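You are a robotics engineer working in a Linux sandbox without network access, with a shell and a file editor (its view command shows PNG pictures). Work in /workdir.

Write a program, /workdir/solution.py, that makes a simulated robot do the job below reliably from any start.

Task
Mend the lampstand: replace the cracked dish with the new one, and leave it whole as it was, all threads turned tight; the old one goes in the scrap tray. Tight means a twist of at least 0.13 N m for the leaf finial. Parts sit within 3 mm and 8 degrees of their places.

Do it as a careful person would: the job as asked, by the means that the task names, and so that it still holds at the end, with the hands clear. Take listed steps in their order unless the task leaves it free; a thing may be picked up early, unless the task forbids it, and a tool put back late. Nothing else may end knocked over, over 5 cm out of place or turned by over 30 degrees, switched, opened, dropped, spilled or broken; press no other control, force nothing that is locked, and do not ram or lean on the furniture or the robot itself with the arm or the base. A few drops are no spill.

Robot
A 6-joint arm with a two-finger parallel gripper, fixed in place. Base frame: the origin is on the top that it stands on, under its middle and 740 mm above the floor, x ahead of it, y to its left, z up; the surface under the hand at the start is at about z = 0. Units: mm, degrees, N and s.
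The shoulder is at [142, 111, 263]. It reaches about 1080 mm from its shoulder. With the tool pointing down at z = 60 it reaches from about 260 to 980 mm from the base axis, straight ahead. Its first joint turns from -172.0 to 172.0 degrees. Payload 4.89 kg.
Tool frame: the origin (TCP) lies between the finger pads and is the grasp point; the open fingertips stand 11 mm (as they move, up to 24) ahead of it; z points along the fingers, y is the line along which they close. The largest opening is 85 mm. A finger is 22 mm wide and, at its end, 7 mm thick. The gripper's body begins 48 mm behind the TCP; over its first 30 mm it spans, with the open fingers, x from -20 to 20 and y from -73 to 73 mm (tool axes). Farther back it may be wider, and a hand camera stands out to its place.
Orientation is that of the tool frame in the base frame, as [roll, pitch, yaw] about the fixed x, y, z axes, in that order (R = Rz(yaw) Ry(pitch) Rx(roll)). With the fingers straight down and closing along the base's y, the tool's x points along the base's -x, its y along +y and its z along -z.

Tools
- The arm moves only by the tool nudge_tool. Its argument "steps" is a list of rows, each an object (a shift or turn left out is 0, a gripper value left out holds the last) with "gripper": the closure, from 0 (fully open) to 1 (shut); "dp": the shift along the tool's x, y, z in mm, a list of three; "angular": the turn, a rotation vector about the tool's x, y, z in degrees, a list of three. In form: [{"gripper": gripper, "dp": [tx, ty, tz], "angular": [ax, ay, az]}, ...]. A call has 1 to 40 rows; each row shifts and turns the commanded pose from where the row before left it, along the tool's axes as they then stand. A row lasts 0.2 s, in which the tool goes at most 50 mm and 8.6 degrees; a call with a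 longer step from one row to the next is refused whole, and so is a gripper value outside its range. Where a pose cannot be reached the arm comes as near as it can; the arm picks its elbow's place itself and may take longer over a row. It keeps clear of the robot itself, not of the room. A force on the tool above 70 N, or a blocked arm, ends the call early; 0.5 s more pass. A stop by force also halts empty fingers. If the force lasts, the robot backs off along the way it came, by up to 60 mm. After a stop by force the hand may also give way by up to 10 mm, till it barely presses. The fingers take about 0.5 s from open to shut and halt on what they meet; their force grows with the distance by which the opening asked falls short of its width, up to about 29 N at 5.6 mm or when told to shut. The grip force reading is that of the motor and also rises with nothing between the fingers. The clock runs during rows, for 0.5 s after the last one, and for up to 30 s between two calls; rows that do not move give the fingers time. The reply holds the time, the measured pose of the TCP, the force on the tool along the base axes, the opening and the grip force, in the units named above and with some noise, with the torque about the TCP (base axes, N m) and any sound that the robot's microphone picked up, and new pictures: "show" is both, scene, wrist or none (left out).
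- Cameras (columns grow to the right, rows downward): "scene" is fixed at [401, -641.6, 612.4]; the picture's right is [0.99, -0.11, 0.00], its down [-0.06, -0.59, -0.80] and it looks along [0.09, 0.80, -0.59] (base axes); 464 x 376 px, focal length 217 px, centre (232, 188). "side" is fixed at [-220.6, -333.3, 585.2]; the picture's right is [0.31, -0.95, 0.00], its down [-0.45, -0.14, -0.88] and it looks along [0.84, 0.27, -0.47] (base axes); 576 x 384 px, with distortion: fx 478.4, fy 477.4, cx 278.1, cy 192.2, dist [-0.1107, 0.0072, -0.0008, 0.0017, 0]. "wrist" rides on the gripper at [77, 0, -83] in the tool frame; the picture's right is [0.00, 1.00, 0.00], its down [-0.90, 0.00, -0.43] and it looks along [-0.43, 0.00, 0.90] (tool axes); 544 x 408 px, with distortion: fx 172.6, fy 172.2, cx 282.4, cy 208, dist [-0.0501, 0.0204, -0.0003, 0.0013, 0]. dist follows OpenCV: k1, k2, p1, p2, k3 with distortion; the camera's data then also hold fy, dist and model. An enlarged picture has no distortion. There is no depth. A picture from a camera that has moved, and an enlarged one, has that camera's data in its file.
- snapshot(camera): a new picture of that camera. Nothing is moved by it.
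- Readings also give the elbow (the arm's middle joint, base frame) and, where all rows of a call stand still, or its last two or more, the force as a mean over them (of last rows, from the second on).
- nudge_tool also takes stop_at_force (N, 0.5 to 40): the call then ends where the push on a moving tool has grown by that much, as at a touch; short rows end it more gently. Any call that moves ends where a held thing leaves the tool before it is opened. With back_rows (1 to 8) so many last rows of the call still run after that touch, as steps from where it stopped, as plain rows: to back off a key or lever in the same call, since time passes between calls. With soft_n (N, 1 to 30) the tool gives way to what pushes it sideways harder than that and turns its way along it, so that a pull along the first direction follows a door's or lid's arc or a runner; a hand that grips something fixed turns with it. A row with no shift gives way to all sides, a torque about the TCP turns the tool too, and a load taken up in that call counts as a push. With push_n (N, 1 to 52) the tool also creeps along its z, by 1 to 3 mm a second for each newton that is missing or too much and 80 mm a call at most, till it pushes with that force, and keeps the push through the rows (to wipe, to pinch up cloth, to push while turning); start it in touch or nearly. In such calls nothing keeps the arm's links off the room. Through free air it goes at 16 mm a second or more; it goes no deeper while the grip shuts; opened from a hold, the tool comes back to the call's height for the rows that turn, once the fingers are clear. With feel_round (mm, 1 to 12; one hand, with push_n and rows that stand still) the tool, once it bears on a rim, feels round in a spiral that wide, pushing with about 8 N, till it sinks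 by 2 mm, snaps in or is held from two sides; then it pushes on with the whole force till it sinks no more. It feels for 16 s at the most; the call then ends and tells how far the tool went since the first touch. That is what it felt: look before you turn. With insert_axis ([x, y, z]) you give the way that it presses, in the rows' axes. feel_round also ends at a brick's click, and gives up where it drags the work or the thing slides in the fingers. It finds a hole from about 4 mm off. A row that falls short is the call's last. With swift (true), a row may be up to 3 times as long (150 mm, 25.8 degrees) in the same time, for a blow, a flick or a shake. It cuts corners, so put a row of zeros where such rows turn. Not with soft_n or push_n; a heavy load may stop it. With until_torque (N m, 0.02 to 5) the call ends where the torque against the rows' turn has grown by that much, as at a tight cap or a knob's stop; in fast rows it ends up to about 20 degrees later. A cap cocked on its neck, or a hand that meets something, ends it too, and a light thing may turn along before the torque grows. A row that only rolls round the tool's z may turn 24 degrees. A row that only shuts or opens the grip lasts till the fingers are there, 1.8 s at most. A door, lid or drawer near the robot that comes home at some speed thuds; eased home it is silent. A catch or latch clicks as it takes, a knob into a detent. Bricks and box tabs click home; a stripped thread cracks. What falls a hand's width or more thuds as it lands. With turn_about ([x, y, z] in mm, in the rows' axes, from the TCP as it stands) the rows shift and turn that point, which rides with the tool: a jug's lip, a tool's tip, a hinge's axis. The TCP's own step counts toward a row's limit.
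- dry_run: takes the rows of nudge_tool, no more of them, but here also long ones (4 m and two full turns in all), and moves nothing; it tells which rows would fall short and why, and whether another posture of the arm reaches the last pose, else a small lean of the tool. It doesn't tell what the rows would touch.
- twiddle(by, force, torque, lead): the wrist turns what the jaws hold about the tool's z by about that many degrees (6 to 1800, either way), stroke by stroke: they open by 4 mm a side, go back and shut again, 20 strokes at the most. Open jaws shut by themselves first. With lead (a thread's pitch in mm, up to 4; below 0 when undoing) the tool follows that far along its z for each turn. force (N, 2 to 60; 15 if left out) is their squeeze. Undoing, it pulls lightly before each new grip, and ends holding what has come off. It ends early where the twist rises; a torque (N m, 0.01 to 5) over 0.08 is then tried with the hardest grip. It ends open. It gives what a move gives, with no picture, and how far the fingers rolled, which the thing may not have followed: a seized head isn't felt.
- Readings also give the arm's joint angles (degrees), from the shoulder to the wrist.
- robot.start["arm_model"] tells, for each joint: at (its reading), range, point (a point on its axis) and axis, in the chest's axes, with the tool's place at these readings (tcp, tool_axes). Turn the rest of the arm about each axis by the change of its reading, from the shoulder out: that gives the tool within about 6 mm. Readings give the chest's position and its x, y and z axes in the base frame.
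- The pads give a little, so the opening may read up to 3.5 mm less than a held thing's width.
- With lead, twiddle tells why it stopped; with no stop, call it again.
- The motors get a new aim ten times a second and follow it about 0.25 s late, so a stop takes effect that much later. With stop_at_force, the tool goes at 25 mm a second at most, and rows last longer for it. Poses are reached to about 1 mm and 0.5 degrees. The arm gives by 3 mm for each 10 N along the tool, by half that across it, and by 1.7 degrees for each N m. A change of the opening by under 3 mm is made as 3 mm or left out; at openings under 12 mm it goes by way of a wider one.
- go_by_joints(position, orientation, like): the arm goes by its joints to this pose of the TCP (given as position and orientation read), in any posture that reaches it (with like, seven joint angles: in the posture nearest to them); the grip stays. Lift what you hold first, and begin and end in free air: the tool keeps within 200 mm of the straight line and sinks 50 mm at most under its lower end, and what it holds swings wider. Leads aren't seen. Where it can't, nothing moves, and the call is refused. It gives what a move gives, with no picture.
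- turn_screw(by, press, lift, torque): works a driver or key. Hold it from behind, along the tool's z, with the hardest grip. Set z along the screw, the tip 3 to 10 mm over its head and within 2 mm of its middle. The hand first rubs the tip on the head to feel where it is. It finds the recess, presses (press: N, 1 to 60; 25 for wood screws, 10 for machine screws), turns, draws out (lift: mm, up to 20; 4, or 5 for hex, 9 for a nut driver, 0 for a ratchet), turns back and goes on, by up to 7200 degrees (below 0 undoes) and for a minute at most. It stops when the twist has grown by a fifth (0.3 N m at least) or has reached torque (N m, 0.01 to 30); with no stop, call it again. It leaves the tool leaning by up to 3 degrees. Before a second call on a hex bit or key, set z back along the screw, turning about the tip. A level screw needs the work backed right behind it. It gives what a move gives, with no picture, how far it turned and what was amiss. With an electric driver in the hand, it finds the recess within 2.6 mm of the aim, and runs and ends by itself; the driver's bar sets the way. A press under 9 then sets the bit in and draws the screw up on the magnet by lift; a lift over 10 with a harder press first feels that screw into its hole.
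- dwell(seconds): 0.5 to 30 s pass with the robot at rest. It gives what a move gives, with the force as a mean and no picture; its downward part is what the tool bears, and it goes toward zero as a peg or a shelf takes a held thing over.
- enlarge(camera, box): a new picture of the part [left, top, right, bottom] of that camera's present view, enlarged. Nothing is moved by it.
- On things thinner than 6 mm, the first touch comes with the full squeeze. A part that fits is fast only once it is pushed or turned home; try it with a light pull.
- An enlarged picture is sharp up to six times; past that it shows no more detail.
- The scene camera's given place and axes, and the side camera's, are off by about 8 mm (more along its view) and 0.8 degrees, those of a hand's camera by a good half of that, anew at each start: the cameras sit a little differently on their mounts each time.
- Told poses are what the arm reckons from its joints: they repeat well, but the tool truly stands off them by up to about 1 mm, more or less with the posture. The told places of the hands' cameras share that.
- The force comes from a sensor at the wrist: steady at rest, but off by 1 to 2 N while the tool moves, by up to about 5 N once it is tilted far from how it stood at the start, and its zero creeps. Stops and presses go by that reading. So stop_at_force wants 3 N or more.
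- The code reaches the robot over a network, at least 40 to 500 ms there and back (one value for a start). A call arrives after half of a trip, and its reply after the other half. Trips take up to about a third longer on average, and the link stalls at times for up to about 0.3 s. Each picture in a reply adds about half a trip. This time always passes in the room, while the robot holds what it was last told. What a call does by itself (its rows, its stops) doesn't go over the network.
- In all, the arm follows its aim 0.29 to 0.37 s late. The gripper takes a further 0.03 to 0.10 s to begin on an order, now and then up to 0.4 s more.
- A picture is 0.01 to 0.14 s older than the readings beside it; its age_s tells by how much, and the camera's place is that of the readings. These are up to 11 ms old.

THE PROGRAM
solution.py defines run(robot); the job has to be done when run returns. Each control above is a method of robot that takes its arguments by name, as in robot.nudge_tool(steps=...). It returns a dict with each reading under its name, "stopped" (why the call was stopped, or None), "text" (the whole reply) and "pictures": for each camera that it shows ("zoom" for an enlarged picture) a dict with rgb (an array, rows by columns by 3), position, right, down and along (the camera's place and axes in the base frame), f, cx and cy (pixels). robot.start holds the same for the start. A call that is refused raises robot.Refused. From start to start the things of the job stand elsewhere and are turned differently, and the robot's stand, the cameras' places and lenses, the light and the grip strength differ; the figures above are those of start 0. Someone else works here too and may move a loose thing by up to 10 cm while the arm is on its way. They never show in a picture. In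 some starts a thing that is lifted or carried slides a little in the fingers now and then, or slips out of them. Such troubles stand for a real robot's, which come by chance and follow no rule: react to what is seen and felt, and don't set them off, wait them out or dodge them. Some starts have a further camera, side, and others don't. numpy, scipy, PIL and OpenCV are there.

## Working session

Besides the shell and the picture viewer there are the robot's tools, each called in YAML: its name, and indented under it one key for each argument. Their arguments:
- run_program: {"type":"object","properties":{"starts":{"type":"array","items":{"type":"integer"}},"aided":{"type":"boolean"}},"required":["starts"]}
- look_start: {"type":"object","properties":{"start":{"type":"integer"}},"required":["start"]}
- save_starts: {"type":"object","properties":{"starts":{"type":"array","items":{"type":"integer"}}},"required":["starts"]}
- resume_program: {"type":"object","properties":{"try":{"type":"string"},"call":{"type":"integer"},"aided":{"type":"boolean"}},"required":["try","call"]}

Start 0 reads:
clock: 0.0
position: [433.2, -108.5, 405.3]
orientation: [180.0, 0.0, 180.0]
ft_force: [0.0, 0.0, 0.0]
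torque: [0.0, -0.01, -0.01]
finger_gap: 85.1
finger_force: 0.1
joint angles: [-36.4, -17.4, 0.0, 110.5, 93.2, 90.0, -36.4]
elbow: [-38.2, 80.9, 669.1]
chest position: [0.1, 0.2, 262.9]
chest axes: [[1.0, 0.0, 0.0], [0.0, 1.0, 0.0], [0.0, 0.0, 1.0]]
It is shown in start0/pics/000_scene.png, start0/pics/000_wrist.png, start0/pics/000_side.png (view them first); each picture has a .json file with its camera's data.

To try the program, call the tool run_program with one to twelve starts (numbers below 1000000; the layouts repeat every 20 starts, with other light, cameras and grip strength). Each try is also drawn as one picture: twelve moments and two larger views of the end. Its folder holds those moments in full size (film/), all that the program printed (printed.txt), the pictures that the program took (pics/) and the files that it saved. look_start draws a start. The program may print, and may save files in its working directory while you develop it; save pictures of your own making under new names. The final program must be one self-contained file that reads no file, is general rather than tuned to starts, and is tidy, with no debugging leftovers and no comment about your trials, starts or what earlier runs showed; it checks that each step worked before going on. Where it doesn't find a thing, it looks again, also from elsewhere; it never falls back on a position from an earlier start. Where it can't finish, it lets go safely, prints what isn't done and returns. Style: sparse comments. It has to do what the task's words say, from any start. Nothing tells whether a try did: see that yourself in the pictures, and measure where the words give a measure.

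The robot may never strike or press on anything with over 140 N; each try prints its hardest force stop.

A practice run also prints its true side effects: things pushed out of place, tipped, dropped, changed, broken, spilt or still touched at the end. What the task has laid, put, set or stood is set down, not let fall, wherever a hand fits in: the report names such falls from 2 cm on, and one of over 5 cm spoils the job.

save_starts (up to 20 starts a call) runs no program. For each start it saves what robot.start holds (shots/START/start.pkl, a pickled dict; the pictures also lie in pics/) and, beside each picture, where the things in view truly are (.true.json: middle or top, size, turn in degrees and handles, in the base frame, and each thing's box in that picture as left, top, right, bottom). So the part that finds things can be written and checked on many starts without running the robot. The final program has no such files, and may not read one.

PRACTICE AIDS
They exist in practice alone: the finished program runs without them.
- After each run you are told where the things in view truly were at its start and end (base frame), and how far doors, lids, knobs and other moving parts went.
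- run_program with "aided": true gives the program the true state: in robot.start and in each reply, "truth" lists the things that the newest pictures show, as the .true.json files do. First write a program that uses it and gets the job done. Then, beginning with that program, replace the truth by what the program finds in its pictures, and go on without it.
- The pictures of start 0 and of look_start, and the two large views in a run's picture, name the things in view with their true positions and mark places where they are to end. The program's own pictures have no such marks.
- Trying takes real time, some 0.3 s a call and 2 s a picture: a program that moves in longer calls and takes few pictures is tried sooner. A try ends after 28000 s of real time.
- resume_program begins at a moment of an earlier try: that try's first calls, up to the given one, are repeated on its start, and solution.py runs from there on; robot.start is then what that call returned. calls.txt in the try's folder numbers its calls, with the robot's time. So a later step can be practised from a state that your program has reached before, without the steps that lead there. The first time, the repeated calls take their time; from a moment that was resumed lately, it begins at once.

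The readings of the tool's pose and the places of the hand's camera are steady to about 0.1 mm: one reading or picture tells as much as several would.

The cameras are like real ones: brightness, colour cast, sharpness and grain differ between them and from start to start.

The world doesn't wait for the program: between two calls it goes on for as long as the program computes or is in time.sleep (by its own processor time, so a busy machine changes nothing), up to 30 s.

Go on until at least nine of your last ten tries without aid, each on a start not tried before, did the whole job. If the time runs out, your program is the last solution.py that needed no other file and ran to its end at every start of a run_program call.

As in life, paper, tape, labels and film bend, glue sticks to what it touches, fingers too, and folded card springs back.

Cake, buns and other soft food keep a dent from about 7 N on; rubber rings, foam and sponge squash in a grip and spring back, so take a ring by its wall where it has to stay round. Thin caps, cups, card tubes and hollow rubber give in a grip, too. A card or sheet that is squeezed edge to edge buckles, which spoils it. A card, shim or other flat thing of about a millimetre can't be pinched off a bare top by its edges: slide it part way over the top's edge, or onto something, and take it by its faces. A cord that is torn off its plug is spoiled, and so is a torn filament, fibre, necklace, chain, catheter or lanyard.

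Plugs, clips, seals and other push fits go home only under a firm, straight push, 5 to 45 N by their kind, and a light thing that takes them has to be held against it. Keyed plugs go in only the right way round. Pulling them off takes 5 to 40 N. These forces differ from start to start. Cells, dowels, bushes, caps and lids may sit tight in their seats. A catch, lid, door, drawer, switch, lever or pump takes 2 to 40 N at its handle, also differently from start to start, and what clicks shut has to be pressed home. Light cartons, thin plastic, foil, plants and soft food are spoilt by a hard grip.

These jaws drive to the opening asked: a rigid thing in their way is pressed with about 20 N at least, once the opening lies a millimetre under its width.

```bash
cd /workdir; ls -laR . | head -50; for f in start0/pics/*.json; do echo $f; cat $f; echo; done; python3 -c "import sys, numpy, scipy, cv2; print(sys.version, numpy.__version__, scipy.__version__, cv2.__version__)"; nproc
```

```text
.:
total 16
drwxr-xr-x  4 agent agent 4096 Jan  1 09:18 .
drwxr-xr-x 22 root  root  4096 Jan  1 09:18 ..
drwxr-xr-x  2 agent agent 4096 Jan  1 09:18 pics
drwxr-xr-x  3 agent agent 4096 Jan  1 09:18 start0

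./pics:
total 8
drwxr-xr-x 2 agent agent 4096 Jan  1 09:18 .
drwxr-xr-x 4 agent agent 4096 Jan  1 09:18 ..

./start0:
total 12
drwxr-xr-x 3 agent agent 4096 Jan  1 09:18 .
drwxr-xr-x 4 agent agent 4096 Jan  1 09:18 ..
drwxr-xr-x 2 agent agent 4096 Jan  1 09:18 pics

./start0/pics:
total 948
drwxr-xr-x 2 agent agent   4096 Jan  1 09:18 .
drwxr-xr-x 3 agent agent   4096 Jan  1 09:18 ..
-rw-r--r-- 1 agent agent    196 Jan  1  1970 000_scene.json
-rw-r--r-- 1 agent agent 284833 Jan  1  1970 000_scene.png
-rw-r--r-- 1 agent agent    275 Jan  1  1970 000_side.json
-rw-r--r-- 1 agent agent 299931 Jan  1  1970 000_side.png
-rw-r--r-- 1 agent agent    273 Jan  1  1970 000_wrist.json
-rw-r--r-- 1 agent agent 357697 Jan  1  1970 000_wrist.png
start0/pics/000_scene.json
{"position": [401.0, -641.6, 612.4], "right": [0.9941, -0.1088, 0.0], "down": [-0.0647, -0.5909, -0.8042], "along": [0.0875, 0.7994, -0.5944], "f": 217.0, "cx": 232.0, "cy": 188.0, "age_s": 0.113}
start0/pics/000_side.json
{"position": [-220.6, -333.3, 585.2], "right": [0.3074, -0.9516, 0.0], "down": [-0.448, -0.1447, -0.8823], "along": [0.8396, 0.2712, -0.4708], "f": 478.4, "cx": 278.1, "cy": 192.2, "fy": 477.4, "dist": [-0.1107, 0.0072, -0.0008, 0.0017, 0], "model": "radial", "age_s": 0.106}
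start0/pics/000_wrist.json
{"position": [356.7, -108.9, 487.9], "right": [0.0003, 1.0, -0.0012], "down": [0.9016, 0.0003, 0.4326], "along": [0.4326, -0.0013, -0.9016], "f": 172.6, "cx": 282.4, "cy": 208.0, "fy": 172.2, "dist": [-0.0501, 0.0204, -0.0003, 0.0013, 0], "model": "radial", "age_s": 0.099}
3.13.15 (main, Aug  5 2026, 12:25:43) [GCC 15.3.0] 2.3.5 1.16.1 4.12.0
2
```

View /workdir/start0/pics/000_scene.png

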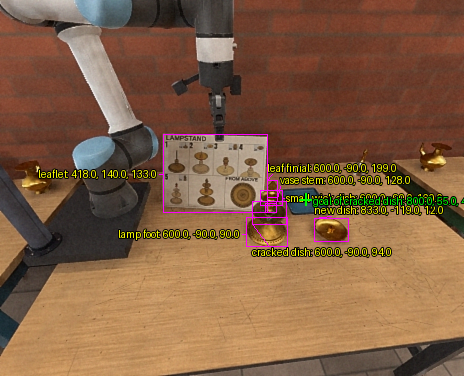

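View /workdir/start0/pics/000_wrist.png

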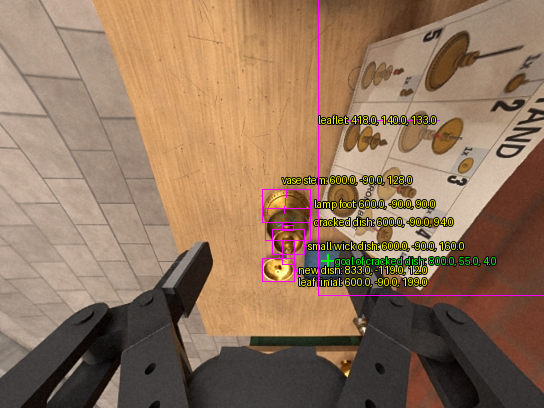

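View /workdir/start0/pics/000_side.png

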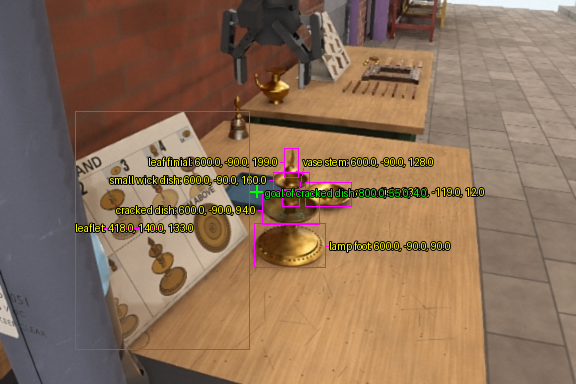

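save_starts:
  starts: [0,1,2,3,4,5,6,7,8,9,10,11,12,13,14,15,16,17,18,19]

```text
shots/0: start.pkl, pics/000_scene.true.json, pics/000_wrist.true.json, pics/000_side.true.json
shots/1: start.pkl, pics/000_scene.true.json, pics/000_wrist.true.json, pics/000_side.true.json
shots/2: start.pkl, pics/000_scene.true.json, pics/000_wrist.true.json, pics/000_side.true.json
shots/3: start.pkl, pics/000_scene.true.json, pics/000_wrist.true.json, pics/000_side.true.json
shots/4: start.pkl, pics/000_scene.true.json, pics/000_wrist.true.json, pics/000_side.true.json
shots/5: start.pkl, pics/000_scene.true.json, pics/000_wrist.true.json, pics/000_side.true.json
shots/6: start.pkl, pics/000_scene.true.json, pics/000_wrist.true.json, pics/000_side.true.json
shots/7: start.pkl, pics/000_scene.true.json, pics/000_wrist.true.json, pics/000_side.true.json
shots/8: start.pkl, pics/000_scene.true.json, pics/000_wrist.true.json, pics/000_side.true.json
shots/9: start.pkl, pics/000_scene.true.json, pics/000_wrist.true.json, pics/000_side.true.json
shots/10: start.pkl, pics/000_scene.true.json, pics/000_wrist.true.json, pics/000_side.true.json
shots/11: start.pkl, pics/000_scene.true.json, pics/000_wrist.true.json, pics/000_side.true.json
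shots/12: start.pkl, pics/000_scene.true.json, pics/000_wrist.true.json, pics/000_side.true.json
shots/13: start.pkl, pics/000_scene.true.json, pics/000_wrist.true.json, pics/000_side.true.json
shots/14: start.pkl, pics/000_scene.true.json, pics/000_wrist.true.json, pics/000_side.true.json
shots/15: start.pkl, pics/000_scene.true.json, pics/000_wrist.true.json, pics/000_side.true.json
shots/16: start.pkl, pics/000_scene.true.json, pics/000_wrist.true.json, pics/000_side.true.json
shots/17: start.pkl, pics/000_scene.true.json, pics/000_wrist.true.json, pics/000_side.true.json
shots/18: start.pkl, pics/000_scene.true.json, pics/000_wrist.true.json, pics/000_side.true.json
shots/19: start.pkl, pics/000_scene.true.json, pics/000_wrist.true.json, pics/000_side.true.json
```

```bash
cd /workdir; ls -R shots | head -40; for f in shots/0/pics/*.true.json; do echo $f; cat $f; echo; done
```

```text
shots:
0
1
10
11
12
13
14
15
16
17
18
19
2
3
4
5
6
7
8
9

shots/0:
pics
start.pkl

shots/0/pics:
000_scene.json
000_scene.png
000_scene.true.json
000_side.json
000_side.png
000_side.true.json
000_wrist.json
000_wrist.png
000_wrist.true.json

shots/1:
pics
start.pkl
shots/0/pics/000_scene.true.json
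{"time_s": 0.0, "things": [{"name": "new dish", "centre": [833.0, -119.0, 12.0], "size": [116.0, 116.0, 24.0], "yaw": -90.0, "tilt": 0, "foot_top_z": [0.0, 24.0], "box": [314, 218, 348, 241]}, {"name": "vase stem", "centre": [600.0, -90.0, 128.0], "size": [36.0, 34.0, 44.0], "yaw": 0.0, "tilt": 0, "foot_top_z": [106.0, 150.0], "box": [265, 203, 276, 212]}, {"name": "small wick dish", "centre": [600.0, -90.0, 160.0], "size": [72.0, 72.0, 20.0], "yaw": 0.0, "tilt": 0, "foot_top_z": [150.0, 170.0], "box": [260, 190, 282, 205]}, {"name": "leaf finial", "centre": [600.0, -90.0, 199.0], "size": [30.0, 26.0, 58.0], "yaw": 0.0, "tilt": 0, "foot_top_z": [170.0, 228.0], "box": [267, 180, 277, 197]}, {"name": "cracked dish", "centre": [600.0, -90.0, 94.0], "size": [116.0, 116.0, 24.0], "yaw": 0.0, "tilt": 0, "foot_top_z": [82.0, 106.0], "box": [252, 201, 286, 224]}, {"name": "scrap tray", "top": [800.0, 55.0, 4.0], "size": [152.0, 152.0], "yaw": 0.0}, {"name": "leaflet", "centre": [418.0, 140.0, 133.0], "size": [420.0, 193.0, 265.0], "yaw": -10.0, "tilt": 0, "foot_top_z": [0.0, 265.0], "box": [163, 134, 267, 212]}, {"name": "lamp foot", "centre": [600.0, -90.0, 90.0], "size": [150.0, 143.0, 179.0], "yaw": 0.0, "tilt": 0, "foot_top_z": [0.0, 179.0], "box": [246, 217, 287, 246]}]}
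shots/0/pics/000_side.true.json
{"time_s": 0.0, "things": [{"name": "new dish", "centre": [833.0, -119.0, 12.0], "size": [116.0, 116.0, 24.0], "yaw": -90.0, "tilt": 0, "foot_top_z": [0.0, 24.0], "box": [305, 182, 351, 206]}, {"name": "vase stem", "centre": [600.0, -90.0, 128.0], "size": [36.0, 34.0, 44.0], "yaw": 0.0, "tilt": 0, "foot_top_z": [106.0, 150.0], "box": [282, 189, 299, 206]}, {"name": "small wick dish", "centre": [600.0, -90.0, 160.0], "size": [72.0, 72.0, 20.0], "yaw": 0.0, "tilt": 0, "foot_top_z": [150.0, 170.0], "box": [273, 172, 309, 190]}, {"name": "leaf finial", "centre": [600.0, -90.0, 199.0], "size": [30.0, 26.0, 58.0], "yaw": 0.0, "tilt": 0, "foot_top_z": [170.0, 228.0], "box": [284, 148, 298, 177]}, {"name": "cracked dish", "centre": [600.0, -90.0, 94.0], "size": [116.0, 116.0, 24.0], "yaw": 0.0, "tilt": 0, "foot_top_z": [82.0, 106.0], "box": [262, 194, 319, 224]}, {"name": "scrap tray", "top": [800.0, 55.0, 4.0], "size": [152.0, 152.0], "yaw": 0.0}, {"name": "leaflet", "centre": [418.0, 140.0, 133.0], "size": [420.0, 193.0, 265.0], "yaw": -10.0, "tilt": 0, "foot_top_z": [0.0, 265.0], "box": [75, 111, 249, 349]}, {"name": "lamp foot", "centre": [600.0, -90.0, 90.0], "size": [150.0, 143.0, 179.0], "yaw": 0.0, "tilt": 0, "foot_top_z": [0.0, 179.0], "box": [254, 223, 325, 267]}]}
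shots/0/pics/000_wrist.true.json
{"time_s": 0.0, "things": [{"name": "new dish", "centre": [833.0, -119.0, 12.0], "size": [116.0, 116.0, 24.0], "yaw": -90.0, "tilt": 0, "foot_top_z": [0.0, 24.0], "box": [262, 258, 294, 281]}, {"name": "vase stem", "centre": [600.0, -90.0, 128.0], "size": [36.0, 34.0, 44.0], "yaw": 0.0, "tilt": 0, "foot_top_z": [106.0, 150.0], "box": [282, 225, 293, 230]}, {"name": "small wick dish", "centre": [600.0, -90.0, 160.0], "size": [72.0, 72.0, 20.0], "yaw": 0.0, "tilt": 0, "foot_top_z": [150.0, 170.0], "box": [272, 229, 304, 254]}, {"name": "leaf finial", "centre": [600.0, -90.0, 199.0], "size": [30.0, 26.0, 58.0], "yaw": 0.0, "tilt": 0, "foot_top_z": [170.0, 228.0], "box": [282, 240, 294, 264]}, {"name": "cracked dish", "centre": [600.0, -90.0, 94.0], "size": [116.0, 116.0, 24.0], "yaw": 0.0, "tilt": 0, "foot_top_z": [82.0, 106.0], "box": [265, 208, 310, 240]}, {"name": "scrap tray", "top": [800.0, 55.0, 4.0], "size": [152.0, 152.0], "yaw": 0.0}, {"name": "leaflet", "centre": [418.0, 140.0, 133.0], "size": [420.0, 193.0, 265.0], "yaw": -10.0, "tilt": 0, "foot_top_z": [0.0, 265.0], "box": [318, -49, 625, 295]}, {"name": "lamp foot", "centre": [600.0, -90.0, 90.0], "size": [150.0, 143.0, 179.0], "yaw": 0.0, "tilt": 0, "foot_top_z": [0.0, 179.0], "box": [262, 189, 310, 222]}]}
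```

```bash
cd /workdir; cat > show.py <<'E'
import json,pickle,glob
for s in range(20):
    th={}
    for f in glob.glob(f'shots/{s}/pics/*.true.json'):
        for t in json.load(open(f))['things']: th[t['name']]=t
    st=pickle.load(open(f'shots/{s}/start.pkl','rb'))
    print('---',s,st['position'],st['orientation'],list(st['pictures']), st.get('chest position'))
    for n,t in sorted(th.items()):
        print('   ',n,{k:v for k,v in t.items() if k not in('name','box')})
E
python3 show.py; python3 - <<'E'
import pickle
st=pickle.load(open('/workdir/shots/0/start.pkl','rb'))
for k,v in st.items():
    if k!='pictures': print(k,':',v)
for k,v in st['pictures'].items(): print(k,{a:b for a,b in v.items() if a!='rgb'})
E
```

```text
--- 0 [433.2, -108.5, 405.3] [180.0, 0.0, 180.0] ['scene', 'wrist', 'side'] [0.1, 0.2, 262.9]
    cracked dish {'centre': [600.0, -90.0, 94.0], 'size': [116.0, 116.0, 24.0], 'yaw': 0.0, 'tilt': 0, 'foot_top_z': [82.0, 106.0]}
    lamp foot {'centre': [600.0, -90.0, 90.0], 'size': [150.0, 143.0, 179.0], 'yaw': 0.0, 'tilt': 0, 'foot_top_z': [0.0, 179.0]}
    leaf finial {'centre': [600.0, -90.0, 199.0], 'size': [30.0, 26.0, 58.0], 'yaw': 0.0, 'tilt': 0, 'foot_top_z': [170.0, 228.0]}
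    leaflet {'centre': [418.0, 140.0, 133.0], 'size': [420.0, 193.0, 265.0], 'yaw': -10.0, 'tilt': 0, 'foot_top_z': [0.0, 265.0]}
    new dish {'centre': [833.0, -119.0, 12.0], 'size': [116.0, 116.0, 24.0], 'yaw': -90.0, 'tilt': 0, 'foot_top_z': [0.0, 24.0]}
    scrap tray {'top': [800.0, 55.0, 4.0], 'size': [152.0, 152.0], 'yaw': 0.0}
    small wick dish {'centre': [600.0, -90.0, 160.0], 'size': [72.0, 72.0, 20.0], 'yaw': 0.0, 'tilt': 0, 'foot_top_z': [150.0, 170.0]}
    vase stem {'centre': [600.0, -90.0, 128.0], 'size': [36.0, 34.0, 44.0], 'yaw': 0.0, 'tilt': 0, 'foot_top_z': [106.0, 150.0]}
--- 1 [500.2, 38.8, 378.0] [180.0, -0.1, 180.0] ['scene', 'wrist', 'side'] [0.1, 0.3, 263.1]
    cracked dish {'centre': [537.0, -240.0, 94.0], 'size': [116.0, 116.0, 24.0], 'yaw': -45.0, 'tilt': 0, 'foot_top_z': [82.0, 106.0]}
    leaf finial {'centre': [538.0, -240.0, 199.0], 'size': [30.0, 26.0, 58.0], 'yaw': -45.0, 'tilt': 0, 'foot_top_z': [170.0, 228.0]}
    leaflet {'centre': [741.0, 39.0, 133.0], 'size': [420.0, 193.0, 265.0], 'yaw': -46.0, 'tilt': 0, 'foot_top_z': [0.0, 265.0]}
    new dish {'centre': [683.0, -469.0, 12.0], 'size': [116.0, 116.0, 24.0], 'yaw': -143.0, 'tilt': 0, 'foot_top_z': [0.0, 24.0]}
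    scrap tray {'top': [781.0, -279.0, 4.0], 'size': [152.0, 152.0], 'yaw': -45.0}
    small wick dish {'centre': [538.0, -240.0, 160.0], 'size': [72.0, 72.0, 20.0], 'yaw': -45.0, 'tilt': 0, 'foot_top_z': [150.0, 170.0]}
    vase stem {'centre': [538.0, -240.0, 128.0], 'size': [36.0, 34.0, 44.0], 'yaw': -45.0, 'tilt': 0, 'foot_top_z': [106.0, 150.0]}
--- 2 [340.2, -492.7, 414.4] [-180.0, 0.0, 180.0] ['scene', 'wrist', 'side'] [-0.1, 0.1, 263.0]
    cracked dish {'centre': [573.0, -205.0, 94.0], 'size': [116.0, 116.0, 24.0], 'yaw': -45.0, 'tilt': 0, 'foot_top_z': [82.0, 106.0]}
    leaf finial {'centre': [573.0, -205.0, 199.0], 'size': [30.0, 26.0, 58.0], 'yaw': -45.0, 'tilt': 0, 'foot_top_z': [170.0, 228.0]}
    new dish {'centre': [709.0, -403.0, 12.0], 'size': [116.0, 116.0, 24.0], 'yaw': -128.0, 'tilt': 0, 'foot_top_z': [0.0, 24.0]}
    scrap tray {'top': [817.0, -244.0, 4.0], 'size': [152.0, 152.0], 'yaw': -45.0}
    small wick dish {'centre': [573.0, -205.0, 160.0], 'size': [72.0, 72.0, 20.0], 'yaw': -45.0, 'tilt': 0, 'foot_top_z': [150.0, 170.0]}
    vase stem {'centre': [573.0, -205.0, 128.0], 'size': [36.0, 34.0, 44.0], 'yaw': -45.0, 'tilt': 0, 'foot_top_z': [106.0, 150.0]}
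--- 3 [568.4, 80.4, 429.4] [180.0, 0.0, 180.0] ['scene', 'wrist', 'side'] [0.1, -0.0, 263.1]
    cracked dish {'centre': [502.0, -276.0, 94.0], 'size': [116.0, 116.0, 24.0], 'yaw': -45.0, 'tilt': 0, 'foot_top_z': [82.0, 106.0]}
    leaf finial {'centre': [502.0, -276.0, 199.0], 'size': [30.0, 26.0, 58.0], 'yaw': -45.0, 'tilt': 0, 'foot_top_z': [170.0, 228.0]}
    leaflet {'centre': [592.0, -4.0, 133.0], 'size': [420.0, 193.0, 265.0], 'yaw': -42.0, 'tilt': 0, 'foot_top_z': [0.0, 265.0]}
    new dish {'centre': [540.0, -534.0, 12.0], 'size': [116.0, 116.0, 24.0], 'yaw': 170.0, 'tilt': 0, 'foot_top_z': [0.0, 24.0]}
    scrap tray {'top': [746.0, -314.0, 4.0], 'size': [152.0, 152.0], 'yaw': -45.0}
    small wick dish {'centre': [502.0, -276.0, 160.0], 'size': [72.0, 72.0, 20.0], 'yaw': -45.0, 'tilt': 0, 'foot_top_z': [150.0, 170.0]}
    vase stem {'centre': [502.0, -276.0, 128.0], 'size': [36.0, 34.0, 44.0], 'yaw': -45.0, 'tilt': 0, 'foot_top_z': [106.0, 150.0]}
--- 4 [327.7, -358.7, 360.8] [180.0, -0.1, -179.8] ['scene', 'wrist', 'side'] [-0.1, 0.1, 263.2]
    cracked dish {'centre': [537.0, -169.0, 94.0], 'size': [116.0, 116.0, 24.0], 'yaw': -45.0, 'tilt': 0, 'foot_top_z': [82.0, 106.0]}
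    lamp foot {'centre': [537.0, -169.0, 90.0], 'size': [150.0, 143.0, 179.0], 'yaw': -45.0, 'tilt': 0, 'foot_top_z': [0.0, 179.0]}
    leaf finial {'centre': [537.0, -169.0, 199.0], 'size': [30.0, 26.0, 58.0], 'yaw': -45.0, 'tilt': 0, 'foot_top_z': [170.0, 228.0]}
    new dish {'centre': [617.0, -383.0, 12.0], 'size': [116.0, 116.0, 24.0], 'yaw': 107.0, 'tilt': 0, 'foot_top_z': [0.0, 24.0]}
    scrap tray {'top': [781.0, -208.0, 4.0], 'size': [152.0, 152.0], 'yaw': -45.0}
    small wick dish {'centre': [537.0, -169.0, 160.0], 'size': [72.0, 72.0, 20.0], 'yaw': -45.0, 'tilt': 0, 'foot_top_z': [150.0, 170.0]}
    vase stem {'centre': [537.0, -169.0, 128.0], 'size': [36.0, 34.0, 44.0], 'yaw': -45.0, 'tilt': 0, 'foot_top_z': [106.0, 150.0]}
--- 5 [620.8, 58.0, 453.7] [180.0, 0.0, -179.9] ['scene', 'wrist', 'side'] [-0.1, 0.1, 262.9]
    cracked dish {'centre': [537.0, -240.0, 94.0], 'size': [116.0, 116.0, 24.0], 'yaw': -45.0, 'tilt': 0, 'foot_top_z': [82.0, 106.0]}
    leaf finial {'centre': [538.0, -240.0, 199.0], 'size': [30.0, 26.0, 58.0], 'yaw': -45.0, 'tilt': 0, 'foot_top_z': [170.0, 228.0]}
    leaflet {'centre': [749.0, 42.0, 133.0], 'size': [420.0, 193.0, 265.0], 'yaw': -45.0, 'tilt': 0, 'foot_top_z': [0.0, 265.0]}
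    new dish {'centre': [551.0, -454.0, 12.0], 'size': [116.0, 116.0, 24.0], 'yaw': -121.0, 'tilt': 0, 'foot_top_z': [0.0, 24.0]}
    scrap tray {'top': [781.0, -279.0, 4.0], 'size': [152.0, 152.0], 'yaw': -45.0}
    small wick dish {'centre': [538.0, -240.0, 160.0], 'size': [72.0, 72.0, 20.0], 'yaw': -45.0, 'tilt': 0, 'foot_top_z': [150.0, 170.0]}
    vase stem {'centre': [538.0, -240.0, 128.0], 'size': [36.0, 34.0, 44.0], 'yaw': -45.0, 'tilt': 0, 'foot_top_z': [106.0, 150.0]}
--- 6 [528.9, -37.3, 394.6] [180.0, 0.1, -180.0] ['scene', 'wrist', 'side'] [-0.0, 0.1, 263.0]
    cracked dish {'centre': [537.0, -240.0, 94.0], 'size': [116.0, 116.0, 24.0], 'yaw': -45.0, 'tilt': 0, 'foot_top_z': [82.0, 106.0]}
    lamp foot {'centre': [537.0, -240.0, 90.0], 'size': [150.0, 143.0, 179.0], 'yaw': -45.0, 'tilt': 0, 'foot_top_z': [0.0, 179.0]}
    leaf finial {'centre': [538.0, -240.0, 199.0], 'size': [30.0, 26.0, 58.0], 'yaw': -45.0, 'tilt': 0, 'foot_top_z': [170.0, 228.0]}
    leaflet {'centre': [754.0, 26.0, 133.0], 'size': [420.0, 193.0, 265.0], 'yaw': -45.0, 'tilt': 0, 'foot_top_z': [0.0, 265.0]}
    new dish {'centre': [665.0, -449.0, 12.0], 'size': [116.0, 116.0, 24.0], 'yaw': 179.0, 'tilt': 0, 'foot_top_z': [0.0, 24.0]}
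    scrap tray {'top': [781.0, -279.0, 4.0], 'size': [152.0, 152.0], 'yaw': -45.0}
    small wick dish {'centre': [538.0, -240.0, 160.0], 'size': [72.0, 72.0, 20.0], 'yaw': -45.0, 'tilt': 0, 'foot_top_z': [150.0, 170.0]}
    vase stem {'centre': [538.0, -240.0, 128.0], 'size': [36.0, 34.0, 44.0], 'yaw': -45.0, 'tilt': 0, 'foot_top_z': [106.0, 150.0]}
--- 7 [498.9, 45.1, 394.2] [-179.9, -0.1, 179.9] ['scene', 'wrist', 'side'] [-0.2, 0.0, 263.1]
    cracked dish {'centre': [502.0, -134.0, 94.0], 'size': [116.0, 116.0, 24.0], 'yaw': -45.0, 'tilt': 0, 'foot_top_z': [82.0, 106.0]}
    lamp foot {'centre': [502.0, -134.0, 90.0], 'size': [150.0, 143.0, 179.0], 'yaw': -45.0, 'tilt': 0, 'foot_top_z': [0.0, 179.0]}
    leaf finial {'centre': [502.0, -134.0, 199.0], 'size': [30.0, 26.0, 58.0], 'yaw': -45.0, 'tilt': 0, 'foot_top_z': [170.0, 228.0]}
    leaflet {'centre': [620.0, 204.0, 133.0], 'size': [420.0, 193.0, 265.0], 'yaw': -51.0, 'tilt': 0, 'foot_top_z': [0.0, 265.0]}
    new dish {'centre': [589.0, -385.0, 12.0], 'size': [116.0, 116.0, 24.0], 'yaw': 93.0, 'tilt': 0, 'foot_top_z': [0.0, 24.0]}
    scrap tray {'top': [746.0, -173.0, 4.0], 'size': [152.0, 152.0], 'yaw': -45.0}
    small wick dish {'centre': [502.0, -134.0, 160.0], 'size': [72.0, 72.0, 20.0], 'yaw': -45.0, 'tilt': 0, 'foot_top_z': [150.0, 170.0]}
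    vase stem {'centre': [502.0, -134.0, 128.0], 'size': [36.0, 34.0, 44.0], 'yaw': -45.0, 'tilt': 0, 'foot_top_z': [106.0, 150.0]}
--- 8 [525.0, 200.5, 418.4] [-180.0, 0.1, 180.0] ['scene', 'wrist', 'side'] [-0.2, -0.0, 262.9]
    cracked dish {'centre': [608.0, -240.0, 94.0], 'size': [116.0, 116.0, 24.0], 'yaw': -45.0, 'tilt': 0, 'foot_top_z': [82.0, 106.0]}
    leaf finial {'centre': [608.0, -240.0, 199.0], 'size': [30.0, 26.0, 58.0], 'yaw': -45.0, 'tilt': 0, 'foot_top_z': [170.0, 228.0]}
    leaflet {'centre': [695.0, 44.0, 133.0], 'size': [420.0, 193.0, 265.0], 'yaw': -55.0, 'tilt': 0, 'foot_top_z': [0.0, 265.0]}
    new dish {'centre': [701.0, -510.0, 12.0], 'size': [116.0, 116.0, 24.0], 'yaw': 83.0, 'tilt': 0, 'foot_top_z': [0.0, 24.0]}
    scrap tray {'top': [852.0, -279.0, 4.0], 'size': [152.0, 152.0], 'yaw': -45.0}
    small wick dish {'centre': [608.0, -240.0, 160.0], 'size': [72.0, 72.0, 20.0], 'yaw': -45.0, 'tilt': 0, 'foot_top_z': [150.0, 170.0]}
    vase stem {'centre': [608.0, -240.0, 128.0], 'size': [36.0, 34.0, 44.0], 'yaw': -45.0, 'tilt': 0, 'foot_top_z': [106.0, 150.0]}
--- 9 [564.3, 262.6, 408.2] [-180.0, 0.0, 179.9] ['scene', 'wrist', 'side'] [0.0, -0.0, 262.9]
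    cracked dish {'centre': [600.0, -90.0, 94.0], 'size': [116.0, 116.0, 24.0], 'yaw': 0.0, 'tilt': 0, 'foot_top_z': [82.0, 106.0]}
    leaf finial {'centre': [600.0, -90.0, 199.0], 'size': [30.0, 26.0, 58.0], 'yaw': 0.0, 'tilt': 0, 'foot_top_z': [170.0, 228.0]}
    leaflet {'centre': [454.0, 247.0, 133.0], 'size': [420.0, 193.0, 265.0], 'yaw': 3.0, 'tilt': 0, 'foot_top_z': [0.0, 265.0]}
    new dish {'centre': [803.0, -201.0, 12.0], 'size': [116.0, 116.0, 24.0], 'yaw': -99.0, 'tilt': 0, 'foot_top_z': [0.0, 24.0]}
    scrap tray {'top': [800.0, 55.0, 4.0], 'size': [152.0, 152.0], 'yaw': 0.0}
    small wick dish {'centre': [600.0, -90.0, 160.0], 'size': [72.0, 72.0, 20.0], 'yaw': 0.0, 'tilt': 0, 'foot_top_z': [150.0, 170.0]}
    vase stem {'centre': [600.0, -90.0, 128.0], 'size': [36.0, 34.0, 44.0], 'yaw': 0.0, 'tilt': 0, 'foot_top_z': [106.0, 150.0]}
--- 10 [425.0, -217.2, 393.1] [-179.9, -0.1, -180.0] ['scene', 'wrist', 'side'] [0.1, 0.1, 262.8]
    cracked dish {'centre': [431.0, -205.0, 94.0], 'size': [116.0, 116.0, 24.0], 'yaw': -45.0, 'tilt': 0, 'foot_top_z': [82.0, 106.0]}
    lamp foot {'centre': [431.0, -205.0, 90.0], 'size': [150.0, 143.0, 179.0], 'yaw': -45.0, 'tilt': 0, 'foot_top_z': [0.0, 179.0]}
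    leaf finial {'centre': [431.0, -205.0, 199.0], 'size': [30.0, 26.0, 58.0], 'yaw': -45.0, 'tilt': 0, 'foot_top_z': [170.0, 228.0]}
    new dish {'centre': [481.0, -386.0, 12.0], 'size': [116.0, 116.0, 24.0], 'yaw': 145.0, 'tilt': 0, 'foot_top_z': [0.0, 24.0]}
    scrap tray {'top': [675.0, -244.0, 4.0], 'size': [152.0, 152.0], 'yaw': -45.0}
    small wick dish {'centre': [431.0, -205.0, 160.0], 'size': [72.0, 72.0, 20.0], 'yaw': -45.0, 'tilt': 0, 'foot_top_z': [150.0, 170.0]}
    vase stem {'centre': [431.0, -205.0, 128.0], 'size': [36.0, 34.0, 44.0], 'yaw': -45.0, 'tilt': 0, 'foot_top_z': [106.0, 150.0]}
--- 11 [513.3, 139.4, 348.9] [180.0, 0.0, 180.0] ['scene', 'wrist', 'side'] [-0.1, 0.0, 262.8]
    cracked dish {'centre': [502.0, -276.0, 94.0], 'size': [116.0, 116.0, 24.0], 'yaw': -45.0, 'tilt': 0, 'foot_top_z': [82.0, 106.0]}
    leaf finial {'centre': [502.0, -276.0, 199.0], 'size': [30.0, 26.0, 58.0], 'yaw': -45.0, 'tilt': 0, 'foot_top_z': [170.0, 228.0]}
    leaflet {'centre': [613.0, 6.0, 133.0], 'size': [420.0, 193.0, 265.0], 'yaw': -39.0, 'tilt': 0, 'foot_top_z': [0.0, 265.0]}
    new dish {'centre': [634.0, -542.0, 12.0], 'size': [116.0, 116.0, 24.0], 'yaw': 140.0, 'tilt': 0, 'foot_top_z': [0.0, 24.0]}
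    scrap tray {'top': [746.0, -314.0, 4.0], 'size': [152.0, 152.0], 'yaw': -45.0}
    small wick dish {'centre': [502.0, -276.0, 160.0], 'size': [72.0, 72.0, 20.0], 'yaw': -45.0, 'tilt': 0, 'foot_top_z': [150.0, 170.0]}
    timber offcut {'centre': [339.0, 382.0, 18.0], 'size': [130.0, 50.0, 35.0], 'yaw': 95.0, 'tilt': 0, 'foot_top_z': [0.0, 35.0]}
    vase stem {'centre': [502.0, -276.0, 128.0], 'size': [36.0, 34.0, 44.0], 'yaw': -45.0, 'tilt': 0, 'foot_top_z': [106.0, 150.0]}
--- 12 [550.6, -92.2, 455.0] [180.0, 0.0, -180.0] ['scene', 'wrist', 'side'] [-0.1, -0.0, 262.9]
    cracked dish {'centre': [600.0, -90.0, 94.0], 'size': [116.0, 116.0, 24.0], 'yaw': 0.0, 'tilt': 0, 'foot_top_z': [82.0, 106.0]}
    lamp foot {'centre': [600.0, -90.0, 90.0], 'size': [150.0, 143.0, 179.0], 'yaw': 0.0, 'tilt': 0, 'foot_top_z': [0.0, 179.0]}
    leaf finial {'centre': [600.0, -90.0, 199.0], 'size': [30.0, 26.0, 58.0], 'yaw': 0.0, 'tilt': 0, 'foot_top_z': [170.0, 228.0]}
    new dish {'centre': [828.0, -217.0, 12.0], 'size': [116.0, 116.0, 24.0], 'yaw': -163.0, 'tilt': 0, 'foot_top_z': [0.0, 24.0]}
    scrap tray {'top': [800.0, 55.0, 4.0], 'size': [152.0, 152.0], 'yaw': 0.0}
    small wick dish {'centre': [600.0, -90.0, 160.0], 'size': [72.0, 72.0, 20.0], 'yaw': 0.0, 'tilt': 0, 'foot_top_z': [150.0, 170.0]}
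    vase stem {'centre': [600.0, -90.0, 128.0], 'size': [36.0, 34.0, 44.0], 'yaw': 0.0, 'tilt': 0, 'foot_top_z': [106.0, 150.0]}
--- 13 [567.0, 166.8, 368.8] [180.0, 0.0, 180.0] ['scene', 'wrist', 'side'] [-0.1, 0.0, 263.0]
    cracked dish {'centre': [573.0, -276.0, 94.0], 'size': [116.0, 116.0, 24.0], 'yaw': -45.0, 'tilt': 0, 'foot_top_z': [82.0, 106.0]}
    leaf finial {'centre': [573.0, -276.0, 199.0], 'size': [30.0, 26.0, 58.0], 'yaw': -45.0, 'tilt': 0, 'foot_top_z': [170.0, 228.0]}
    leaflet {'centre': [658.0, -11.0, 133.0], 'size': [420.0, 193.0, 265.0], 'yaw': -36.0, 'tilt': 0, 'foot_top_z': [0.0, 265.0]}
    new dish {'centre': [637.0, -499.0, 12.0], 'size': [116.0, 116.0, 24.0], 'yaw': 27.0, 'tilt': 0, 'foot_top_z': [0.0, 24.0]}
    scrap tray {'top': [817.0, -315.0, 4.0], 'size': [152.0, 152.0], 'yaw': -45.0}
    small wick dish {'centre': [573.0, -276.0, 160.0], 'size': [72.0, 72.0, 20.0], 'yaw': -45.0, 'tilt': 0, 'foot_top_z': [150.0, 170.0]}
    timber offcut {'centre': [410.0, 382.0, 18.0], 'size': [130.0, 50.0, 35.0], 'yaw': 95.0, 'tilt': 0, 'foot_top_z': [0.0, 35.0]}
    vase stem {'centre': [573.0, -276.0, 128.0], 'size': [36.0, 34.0, 44.0], 'yaw': -45.0, 'tilt': 0, 'foot_top_z': [106.0, 150.0]}
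--- 14 [235.5, -457.6, 438.8] [-180.0, 0.0, -180.0] ['scene', 'wrist', 'side'] [-0.0, 0.2, 263.0]
    cracked dish {'centre': [573.0, -205.0, 94.0], 'size': [116.0, 116.0, 24.0], 'yaw': -45.0, 'tilt': 0, 'foot_top_z': [82.0, 106.0]}
    leaf finial {'centre': [573.0, -205.0, 199.0], 'size': [30.0, 26.0, 58.0], 'yaw': -45.0, 'tilt': 0, 'foot_top_z': [170.0, 228.0]}
    new dish {'centre': [610.0, -420.0, 12.0], 'size': [116.0, 116.0, 24.0], 'yaw': 46.0, 'tilt': 0, 'foot_top_z': [0.0, 24.0]}
    scrap tray {'top': [817.0, -244.0, 4.0], 'size': [152.0, 152.0], 'yaw': -45.0}
    small wick dish {'centre': [573.0, -205.0, 160.0], 'size': [72.0, 72.0, 20.0], 'yaw': -45.0, 'tilt': 0, 'foot_top_z': [150.0, 170.0]}
    vase stem {'centre': [573.0, -205.0, 128.0], 'size': [36.0, 34.0, 44.0], 'yaw': -45.0, 'tilt': 0, 'foot_top_z': [106.0, 150.0]}
--- 15 [285.8, -352.2, 454.5] [180.0, 0.0, -180.0] ['scene', 'wrist', 'side'] [-0.1, -0.1, 262.9]
    cracked dish {'centre': [537.0, -311.0, 94.0], 'size': [116.0, 116.0, 24.0], 'yaw': -45.0, 'tilt': 0, 'foot_top_z': [82.0, 106.0]}
    leaf finial {'centre': [537.0, -311.0, 199.0], 'size': [30.0, 26.0, 58.0], 'yaw': -45.0, 'tilt': 0, 'foot_top_z': [170.0, 228.0]}
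    new dish {'centre': [676.0, -541.0, 12.0], 'size': [116.0, 116.0, 24.0], 'yaw': 77.0, 'tilt': 0, 'foot_top_z': [0.0, 24.0]}
    scrap tray {'top': [781.0, -350.0, 4.0], 'size': [152.0, 152.0], 'yaw': -45.0}
    small wick dish {'centre': [537.0, -311.0, 160.0], 'size': [72.0, 72.0, 20.0], 'yaw': -45.0, 'tilt': 0, 'foot_top_z': [150.0, 170.0]}
    vase stem {'centre': [537.0, -311.0, 128.0], 'size': [36.0, 34.0, 44.0], 'yaw': -45.0, 'tilt': 0, 'foot_top_z': [106.0, 150.0]}
--- 16 [440.2, 194.6, 365.3] [180.0, 0.1, 180.0] ['scene', 'wrist', 'side'] [0.1, -0.2, 262.9]
    cracked dish {'centre': [600.0, -90.0, 94.0], 'size': [116.0, 116.0, 24.0], 'yaw': 0.0, 'tilt': 0, 'foot_top_z': [82.0, 106.0]}
    leaf finial {'centre': [600.0, -90.0, 199.0], 'size': [30.0, 26.0, 58.0], 'yaw': 0.0, 'tilt': 0, 'foot_top_z': [170.0, 228.0]}
    leaflet {'centre': [482.0, 206.0, 133.0], 'size': [420.0, 193.0, 265.0], 'yaw': -6.0, 'tilt': 0, 'foot_top_z': [0.0, 265.0]}
    new dish {'centre': [795.0, -198.0, 12.0], 'size': [116.0, 116.0, 24.0], 'yaw': 118.0, 'tilt': 0, 'foot_top_z': [0.0, 24.0]}
    scrap tray {'top': [800.0, 55.0, 4.0], 'size': [152.0, 152.0], 'yaw': 0.0}
    small wick dish {'centre': [600.0, -90.0, 160.0], 'size': [72.0, 72.0, 20.0], 'yaw': 0.0, 'tilt': 0, 'foot_top_z': [150.0, 170.0]}
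    vase stem {'centre': [600.0, -90.0, 128.0], 'size': [36.0, 34.0, 44.0], 'yaw': 0.0, 'tilt': 0, 'foot_top_z': [106.0, 150.0]}
--- 17 [485.8, -309.3, 435.5] [-180.0, 0.0, -180.0] ['scene', 'wrist', 'side'] [-0.1, 0.1, 263.0]
    cracked dish {'centre': [600.0, -90.0, 94.0], 'size': [116.0, 116.0, 24.0], 'yaw': 0.0, 'tilt': 0, 'foot_top_z': [82.0, 106.0]}
    leaf finial {'centre': [600.0, -90.0, 199.0], 'size': [30.0, 26.0, 58.0], 'yaw': 0.0, 'tilt': 0, 'foot_top_z': [170.0, 228.0]}
    new dish {'centre': [782.0, -234.0, 12.0], 'size': [116.0, 116.0, 24.0], 'yaw': 169.0, 'tilt': 0, 'foot_top_z': [0.0, 24.0]}
    scrap tray {'top': [800.0, 55.0, 4.0], 'size': [152.0, 152.0], 'yaw': 0.0}
    small wick dish {'centre': [600.0, -90.0, 160.0], 'size': [72.0, 72.0, 20.0], 'yaw': 0.0, 'tilt': 0, 'foot_top_z': [150.0, 170.0]}
    vase stem {'centre': [600.0, -90.0, 128.0], 'size': [36.0, 34.0, 44.0], 'yaw': 0.0, 'tilt': 0, 'foot_top_z': [106.0, 150.0]}
--- 18 [248.3, -497.0, 456.8] [180.0, 0.0, 180.0] ['scene', 'wrist', 'side'] [-0.1, 0.0, 262.9]
    cracked dish {'centre': [573.0, -205.0, 94.0], 'size': [116.0, 116.0, 24.0], 'yaw': -45.0, 'tilt': 0, 'foot_top_z': [82.0, 106.0]}
    leaf finial {'centre': [573.0, -205.0, 199.0], 'size': [30.0, 26.0, 58.0], 'yaw': -45.0, 'tilt': 0, 'foot_top_z': [170.0, 228.0]}
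    new dish {'centre': [610.0, -414.0, 12.0], 'size': [116.0, 116.0, 24.0], 'yaw': -172.0, 'tilt': 0, 'foot_top_z': [0.0, 24.0]}
    scrap tray {'top': [817.0, -244.0, 4.0], 'size': [152.0, 152.0], 'yaw': -45.0}
    small wick dish {'centre': [573.0, -205.0, 160.0], 'size': [72.0, 72.0, 20.0], 'yaw': -45.0, 'tilt': 0, 'foot_top_z': [150.0, 170.0]}
    vase stem {'centre': [573.0, -205.0, 128.0], 'size': [36.0, 34.0, 44.0], 'yaw': -45.0, 'tilt': 0, 'foot_top_z': [106.0, 150.0]}
--- 19 [633.7, -74.4, 393.3] [179.9, 0.0, 179.9] ['scene', 'wrist', 'side'] [0.1, 0.1, 263.1]
    cracked dish {'centre': [573.0, -205.0, 94.0], 'size': [116.0, 116.0, 24.0], 'yaw': -45.0, 'tilt': 0, 'foot_top_z': [82.0, 106.0]}
    lamp foot {'centre': [573.0, -205.0, 90.0], 'size': [150.0, 143.0, 179.0], 'yaw': -45.0, 'tilt': 0, 'foot_top_z': [0.0, 179.0]}
    leaf finial {'centre': [573.0, -205.0, 199.0], 'size': [30.0, 26.0, 58.0], 'yaw': -45.0, 'tilt': 0, 'foot_top_z': [170.0, 228.0]}
    leaflet {'centre': [685.0, 77.0, 133.0], 'size': [420.0, 193.0, 265.0], 'yaw': -46.0, 'tilt': 0, 'foot_top_z': [0.0, 265.0]}
    new dish {'centre': [696.0, -440.0, 12.0], 'size': [116.0, 116.0, 24.0], 'yaw': -120.0, 'tilt': 0, 'foot_top_z': [0.0, 24.0]}
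    scrap tray {'top': [817.0, -244.0, 4.0], 'size': [152.0, 152.0], 'yaw': -45.0}
    small wick dish {'centre': [573.0, -205.0, 160.0], 'size': [72.0, 72.0, 20.0], 'yaw': -45.0, 'tilt': 0, 'foot_top_z': [150.0, 170.0]}
    vase stem {'centre': [573.0, -205.0, 128.0], 'size': [36.0, 34.0, 44.0], 'yaw': -45.0, 'tilt': 0, 'foot_top_z': [106.0, 150.0]}
stopped : None
text : clock: 0.0
position: [433.2, -108.5, 405.3]
orientation: [180.0, 0.0, 180.0]
ft_force: [0.0, 0.0, 0.0]
torque: [0.0, -0.01, -0.01]
finger_gap: 85.1
finger_force: 0.1
joint angles: [-36.4, -17.4, 0.0, 110.5, 93.2, 90.0, -36.4]
elbow: [-38.2, 80.9, 669.1]
chest position: [0.1, 0.2, 262.9]
chest axes: [[1.0, 0.0, 0.0], [0.0, 1.0, 0.0], [0.0, 0.0, 1.0]]
clock : 0.0
position : [433.2, -108.5, 405.3]
orientation : [180.0, 0.0, 180.0]
ft_force : [0.0, 0.0, 0.0]
torque : [0.0, -0.01, -0.01]
finger_gap : 85.1
finger_force : 0.1
joint angles : [-36.4, -17.4, 0.0, 110.5, 93.2, 90.0, -36.4]
elbow : [-38.2, 80.9, 669.1]
chest position : [0.1, 0.2, 262.9]
chest axes : [[1.0, 0.0, 0.0], [0.0, 1.0, 0.0], [0.0, 0.0, 1.0]]
arm_model : {'at': [-36.38, -17.36, 0.0, 110.48, 93.18, 90.0, -36.38], 'range': [[-170.0, 170.0], [-95.0, 112.0], [0.0, 0.0], [2.0, 164.0], [-66.0, 273.0], [-170.0, 170.0], [-175.0, 175.0]], 'point': [[60.0, 0.0, 0.0], [141.9, 111.1, 0.0], [141.9, 111.1, 0.0], [-37.9, 80.8, 405.7], [277.2, -151.3, 384.3], [352.5, -49.1, 384.3], [433.1, -108.4, 284.4]], 'axis': [[0.0, 0.0, 1.0], [0.5931, 0.8051, 0.0], [0.0, 0.0, 0.0], [0.5931, 0.8051, 0.0], [-0.5931, -0.8051, 0.0], [-0.8051, 0.5931, -0.0009], [0.0007, -0.0005, -1.0]], 'slides': [False, False, False, False, False, False, False], 'tcp': [433.2, -108.5, 142.3], 'tool_axes': [[-1.0, 0.0, -0.0007], [0.0, 1.0, -0.0005], [0.0007, -0.0005, -1.0]]}
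scene {'position': array([ 401. , -641.6,  612.4]), 'right': array([ 0.9941, -0.1088,  0.    ]), 'down': array([-0.0647, -0.5909, -0.8042]), 'along': array([ 0.0875,  0.7994, -0.5944]), 'f': 217.0, 'cx': 232.0, 'cy': 188.0, 'age_s': 0.113}
wrist {'position': array([ 356.7, -108.9,  487.9]), 'right': array([ 3.0e-04,  1.0e+00, -1.2e-03]), 'down': array([9.016e-01, 3.000e-04, 4.326e-01]), 'along': array([ 0.4326, -0.0013, -0.9016]), 'f': 172.6, 'cx': 282.4, 'cy': 208.0, 'fy': 172.2, 'dist': array([-0.0501,  0.0204, -0.0003,  0.0013,  0.    ]), 'model': 'radial', 'age_s': 0.099}
side {'position': array([-220.6, -333.3,  585.2]), 'right': array([ 0.3074, -0.9516,  0.    ]), 'down': array([-0.448 , -0.1447, -0.8823]), 'along': array([ 0.8396,  0.2712, -0.4708]), 'f': 478.4, 'cx': 278.1, 'cy': 192.2, 'fy': 477.4, 'dist': array([-0.1107,  0.0072, -0.0008,  0.0017,  0.    ]), 'model': 'radial', 'age_s': 0.106}
```

```bash
cd /workdir; mkdir -p v; python3 - <<'E'
import pickle,numpy as np
from PIL import Image
for cam in ['scene','side']:
    ims=[pickle.load(open(f'shots/{s}/start.pkl','rb'))['pictures'][cam]['rgb'] for s in range(1,13)]
    H=max(i.shape[0] for i in ims);W=max(i.shape[1] for i in ims)
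    M=np.zeros((H*3,W*4,3),np.uint8)
    for k,i in enumerate(ims): M[k//4*H:k//4*H+i.shape[0],k%4*W:k%4*W+i.shape[1]]=i
    Image.fromarray(M).save(f'v/m_{cam}.png')
for s in range(20):
    p=pickle.load(open(f'shots/{s}/start.pkl','rb'))['pictures']
    print(s,[(c,p[c]['rgb'].shape[:2],round(p[c]['f']),np.round(p[c]['position']).astype(int).tolist()) for c in p])
E
```

```text
0 [('scene', (376, 464), 217, [401, -642, 612]), ('wrist', (408, 544), 173, [357, -109, 488]), ('side', (384, 576), 478, [-221, -333, 585])]
1 [('scene', (376, 464), 186, [228, -496, 773]), ('wrist', (408, 544), 173, [424, 39, 461]), ('side', (384, 576), 431, [1003, -1013, 427])]
2 [('scene', (376, 464), 180, [60, -649, 617]), ('wrist', (408, 544), 173, [263, -492, 497]), ('side', (384, 576), 478, [487, -1478, 522])]
3 [('scene', (376, 464), 199, [57, -646, 772]), ('wrist', (408, 544), 173, [491, 81, 512]), ('side', (384, 576), 423, [734, -1127, 522])]
4 [('scene', (376, 464), 233, [227, -645, 613]), ('wrist', (408, 544), 173, [251, -358, 444]), ('side', (384, 576), 450, [405, -1050, 550])]
5 [('scene', (376, 464), 190, [406, -646, 771]), ('wrist', (408, 544), 173, [544, 58, 536]), ('side', (384, 576), 468, [731, -1153, 381])]
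6 [('scene', (376, 464), 200, [405, -494, 611]), ('wrist', (408, 544), 173, [452, -37, 477]), ('side', (384, 576), 478, [854, -1412, 651])]
7 [('scene', (376, 464), 225, [222, -494, 770]), ('wrist', (408, 544), 173, [422, 45, 477]), ('side', (384, 576), 427, [671, -1006, 585])]
8 [('scene', (376, 464), 174, [58, -645, 614]), ('wrist', (408, 544), 173, [448, 200, 501]), ('side', (384, 576), 448, [588, -1200, 407])]
9 [('scene', (376, 464), 175, [406, -495, 771]), ('wrist', (408, 544), 173, [487, 262, 491]), ('side', (384, 576), 478, [1593, -724, 536])]
10 [('scene', (376, 464), 236, [54, -493, 612]), ('wrist', (408, 544), 173, [348, -218, 476]), ('side', (384, 576), 478, [747, -996, 568])]
11 [('scene', (376, 464), 181, [226, -497, 770]), ('wrist', (408, 544), 173, [436, 140, 432]), ('side', (384, 576), 478, [886, -1477, 505])]
12 [('scene', (376, 464), 215, [402, -642, 613]), ('wrist', (408, 544), 173, [474, -92, 538]), ('side', (384, 576), 440, [1202, -788, 510])]
13 [('scene', (376, 464), 192, [227, -646, 612]), ('wrist', (408, 544), 173, [490, 166, 452]), ('side', (384, 576), 478, [784, -1480, 509])]
14 [('scene', (376, 464), 197, [222, -643, 612]), ('wrist', (408, 544), 173, [158, -458, 522]), ('side', (384, 576), 478, [524, -1518, 497])]
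15 [('scene', (376, 464), 193, [398, -646, 769]), ('wrist', (408, 544), 173, [209, -352, 538]), ('side', (384, 576), 478, [821, -1468, 678])]
16 [('scene', (376, 464), 179, [404, -493, 772]), ('wrist', (408, 544), 173, [363, 195, 448]), ('side', (384, 576), 438, [1388, -470, 436])]
17 [('scene', (376, 464), 215, [406, -644, 612]), ('wrist', (408, 544), 173, [409, -309, 518]), ('side', (384, 576), 463, [1331, -694, 406])]
18 [('scene', (376, 464), 215, [224, -644, 771]), ('wrist', (408, 544), 173, [172, -498, 540]), ('side', (384, 576), 478, [637, -1517, 508])]
19 [('scene', (376, 464), 205, [56, -494, 612]), ('wrist', (408, 544), 173, [556, -75, 476]), ('side', (384, 576), 429, [932, -1025, 447])]
```

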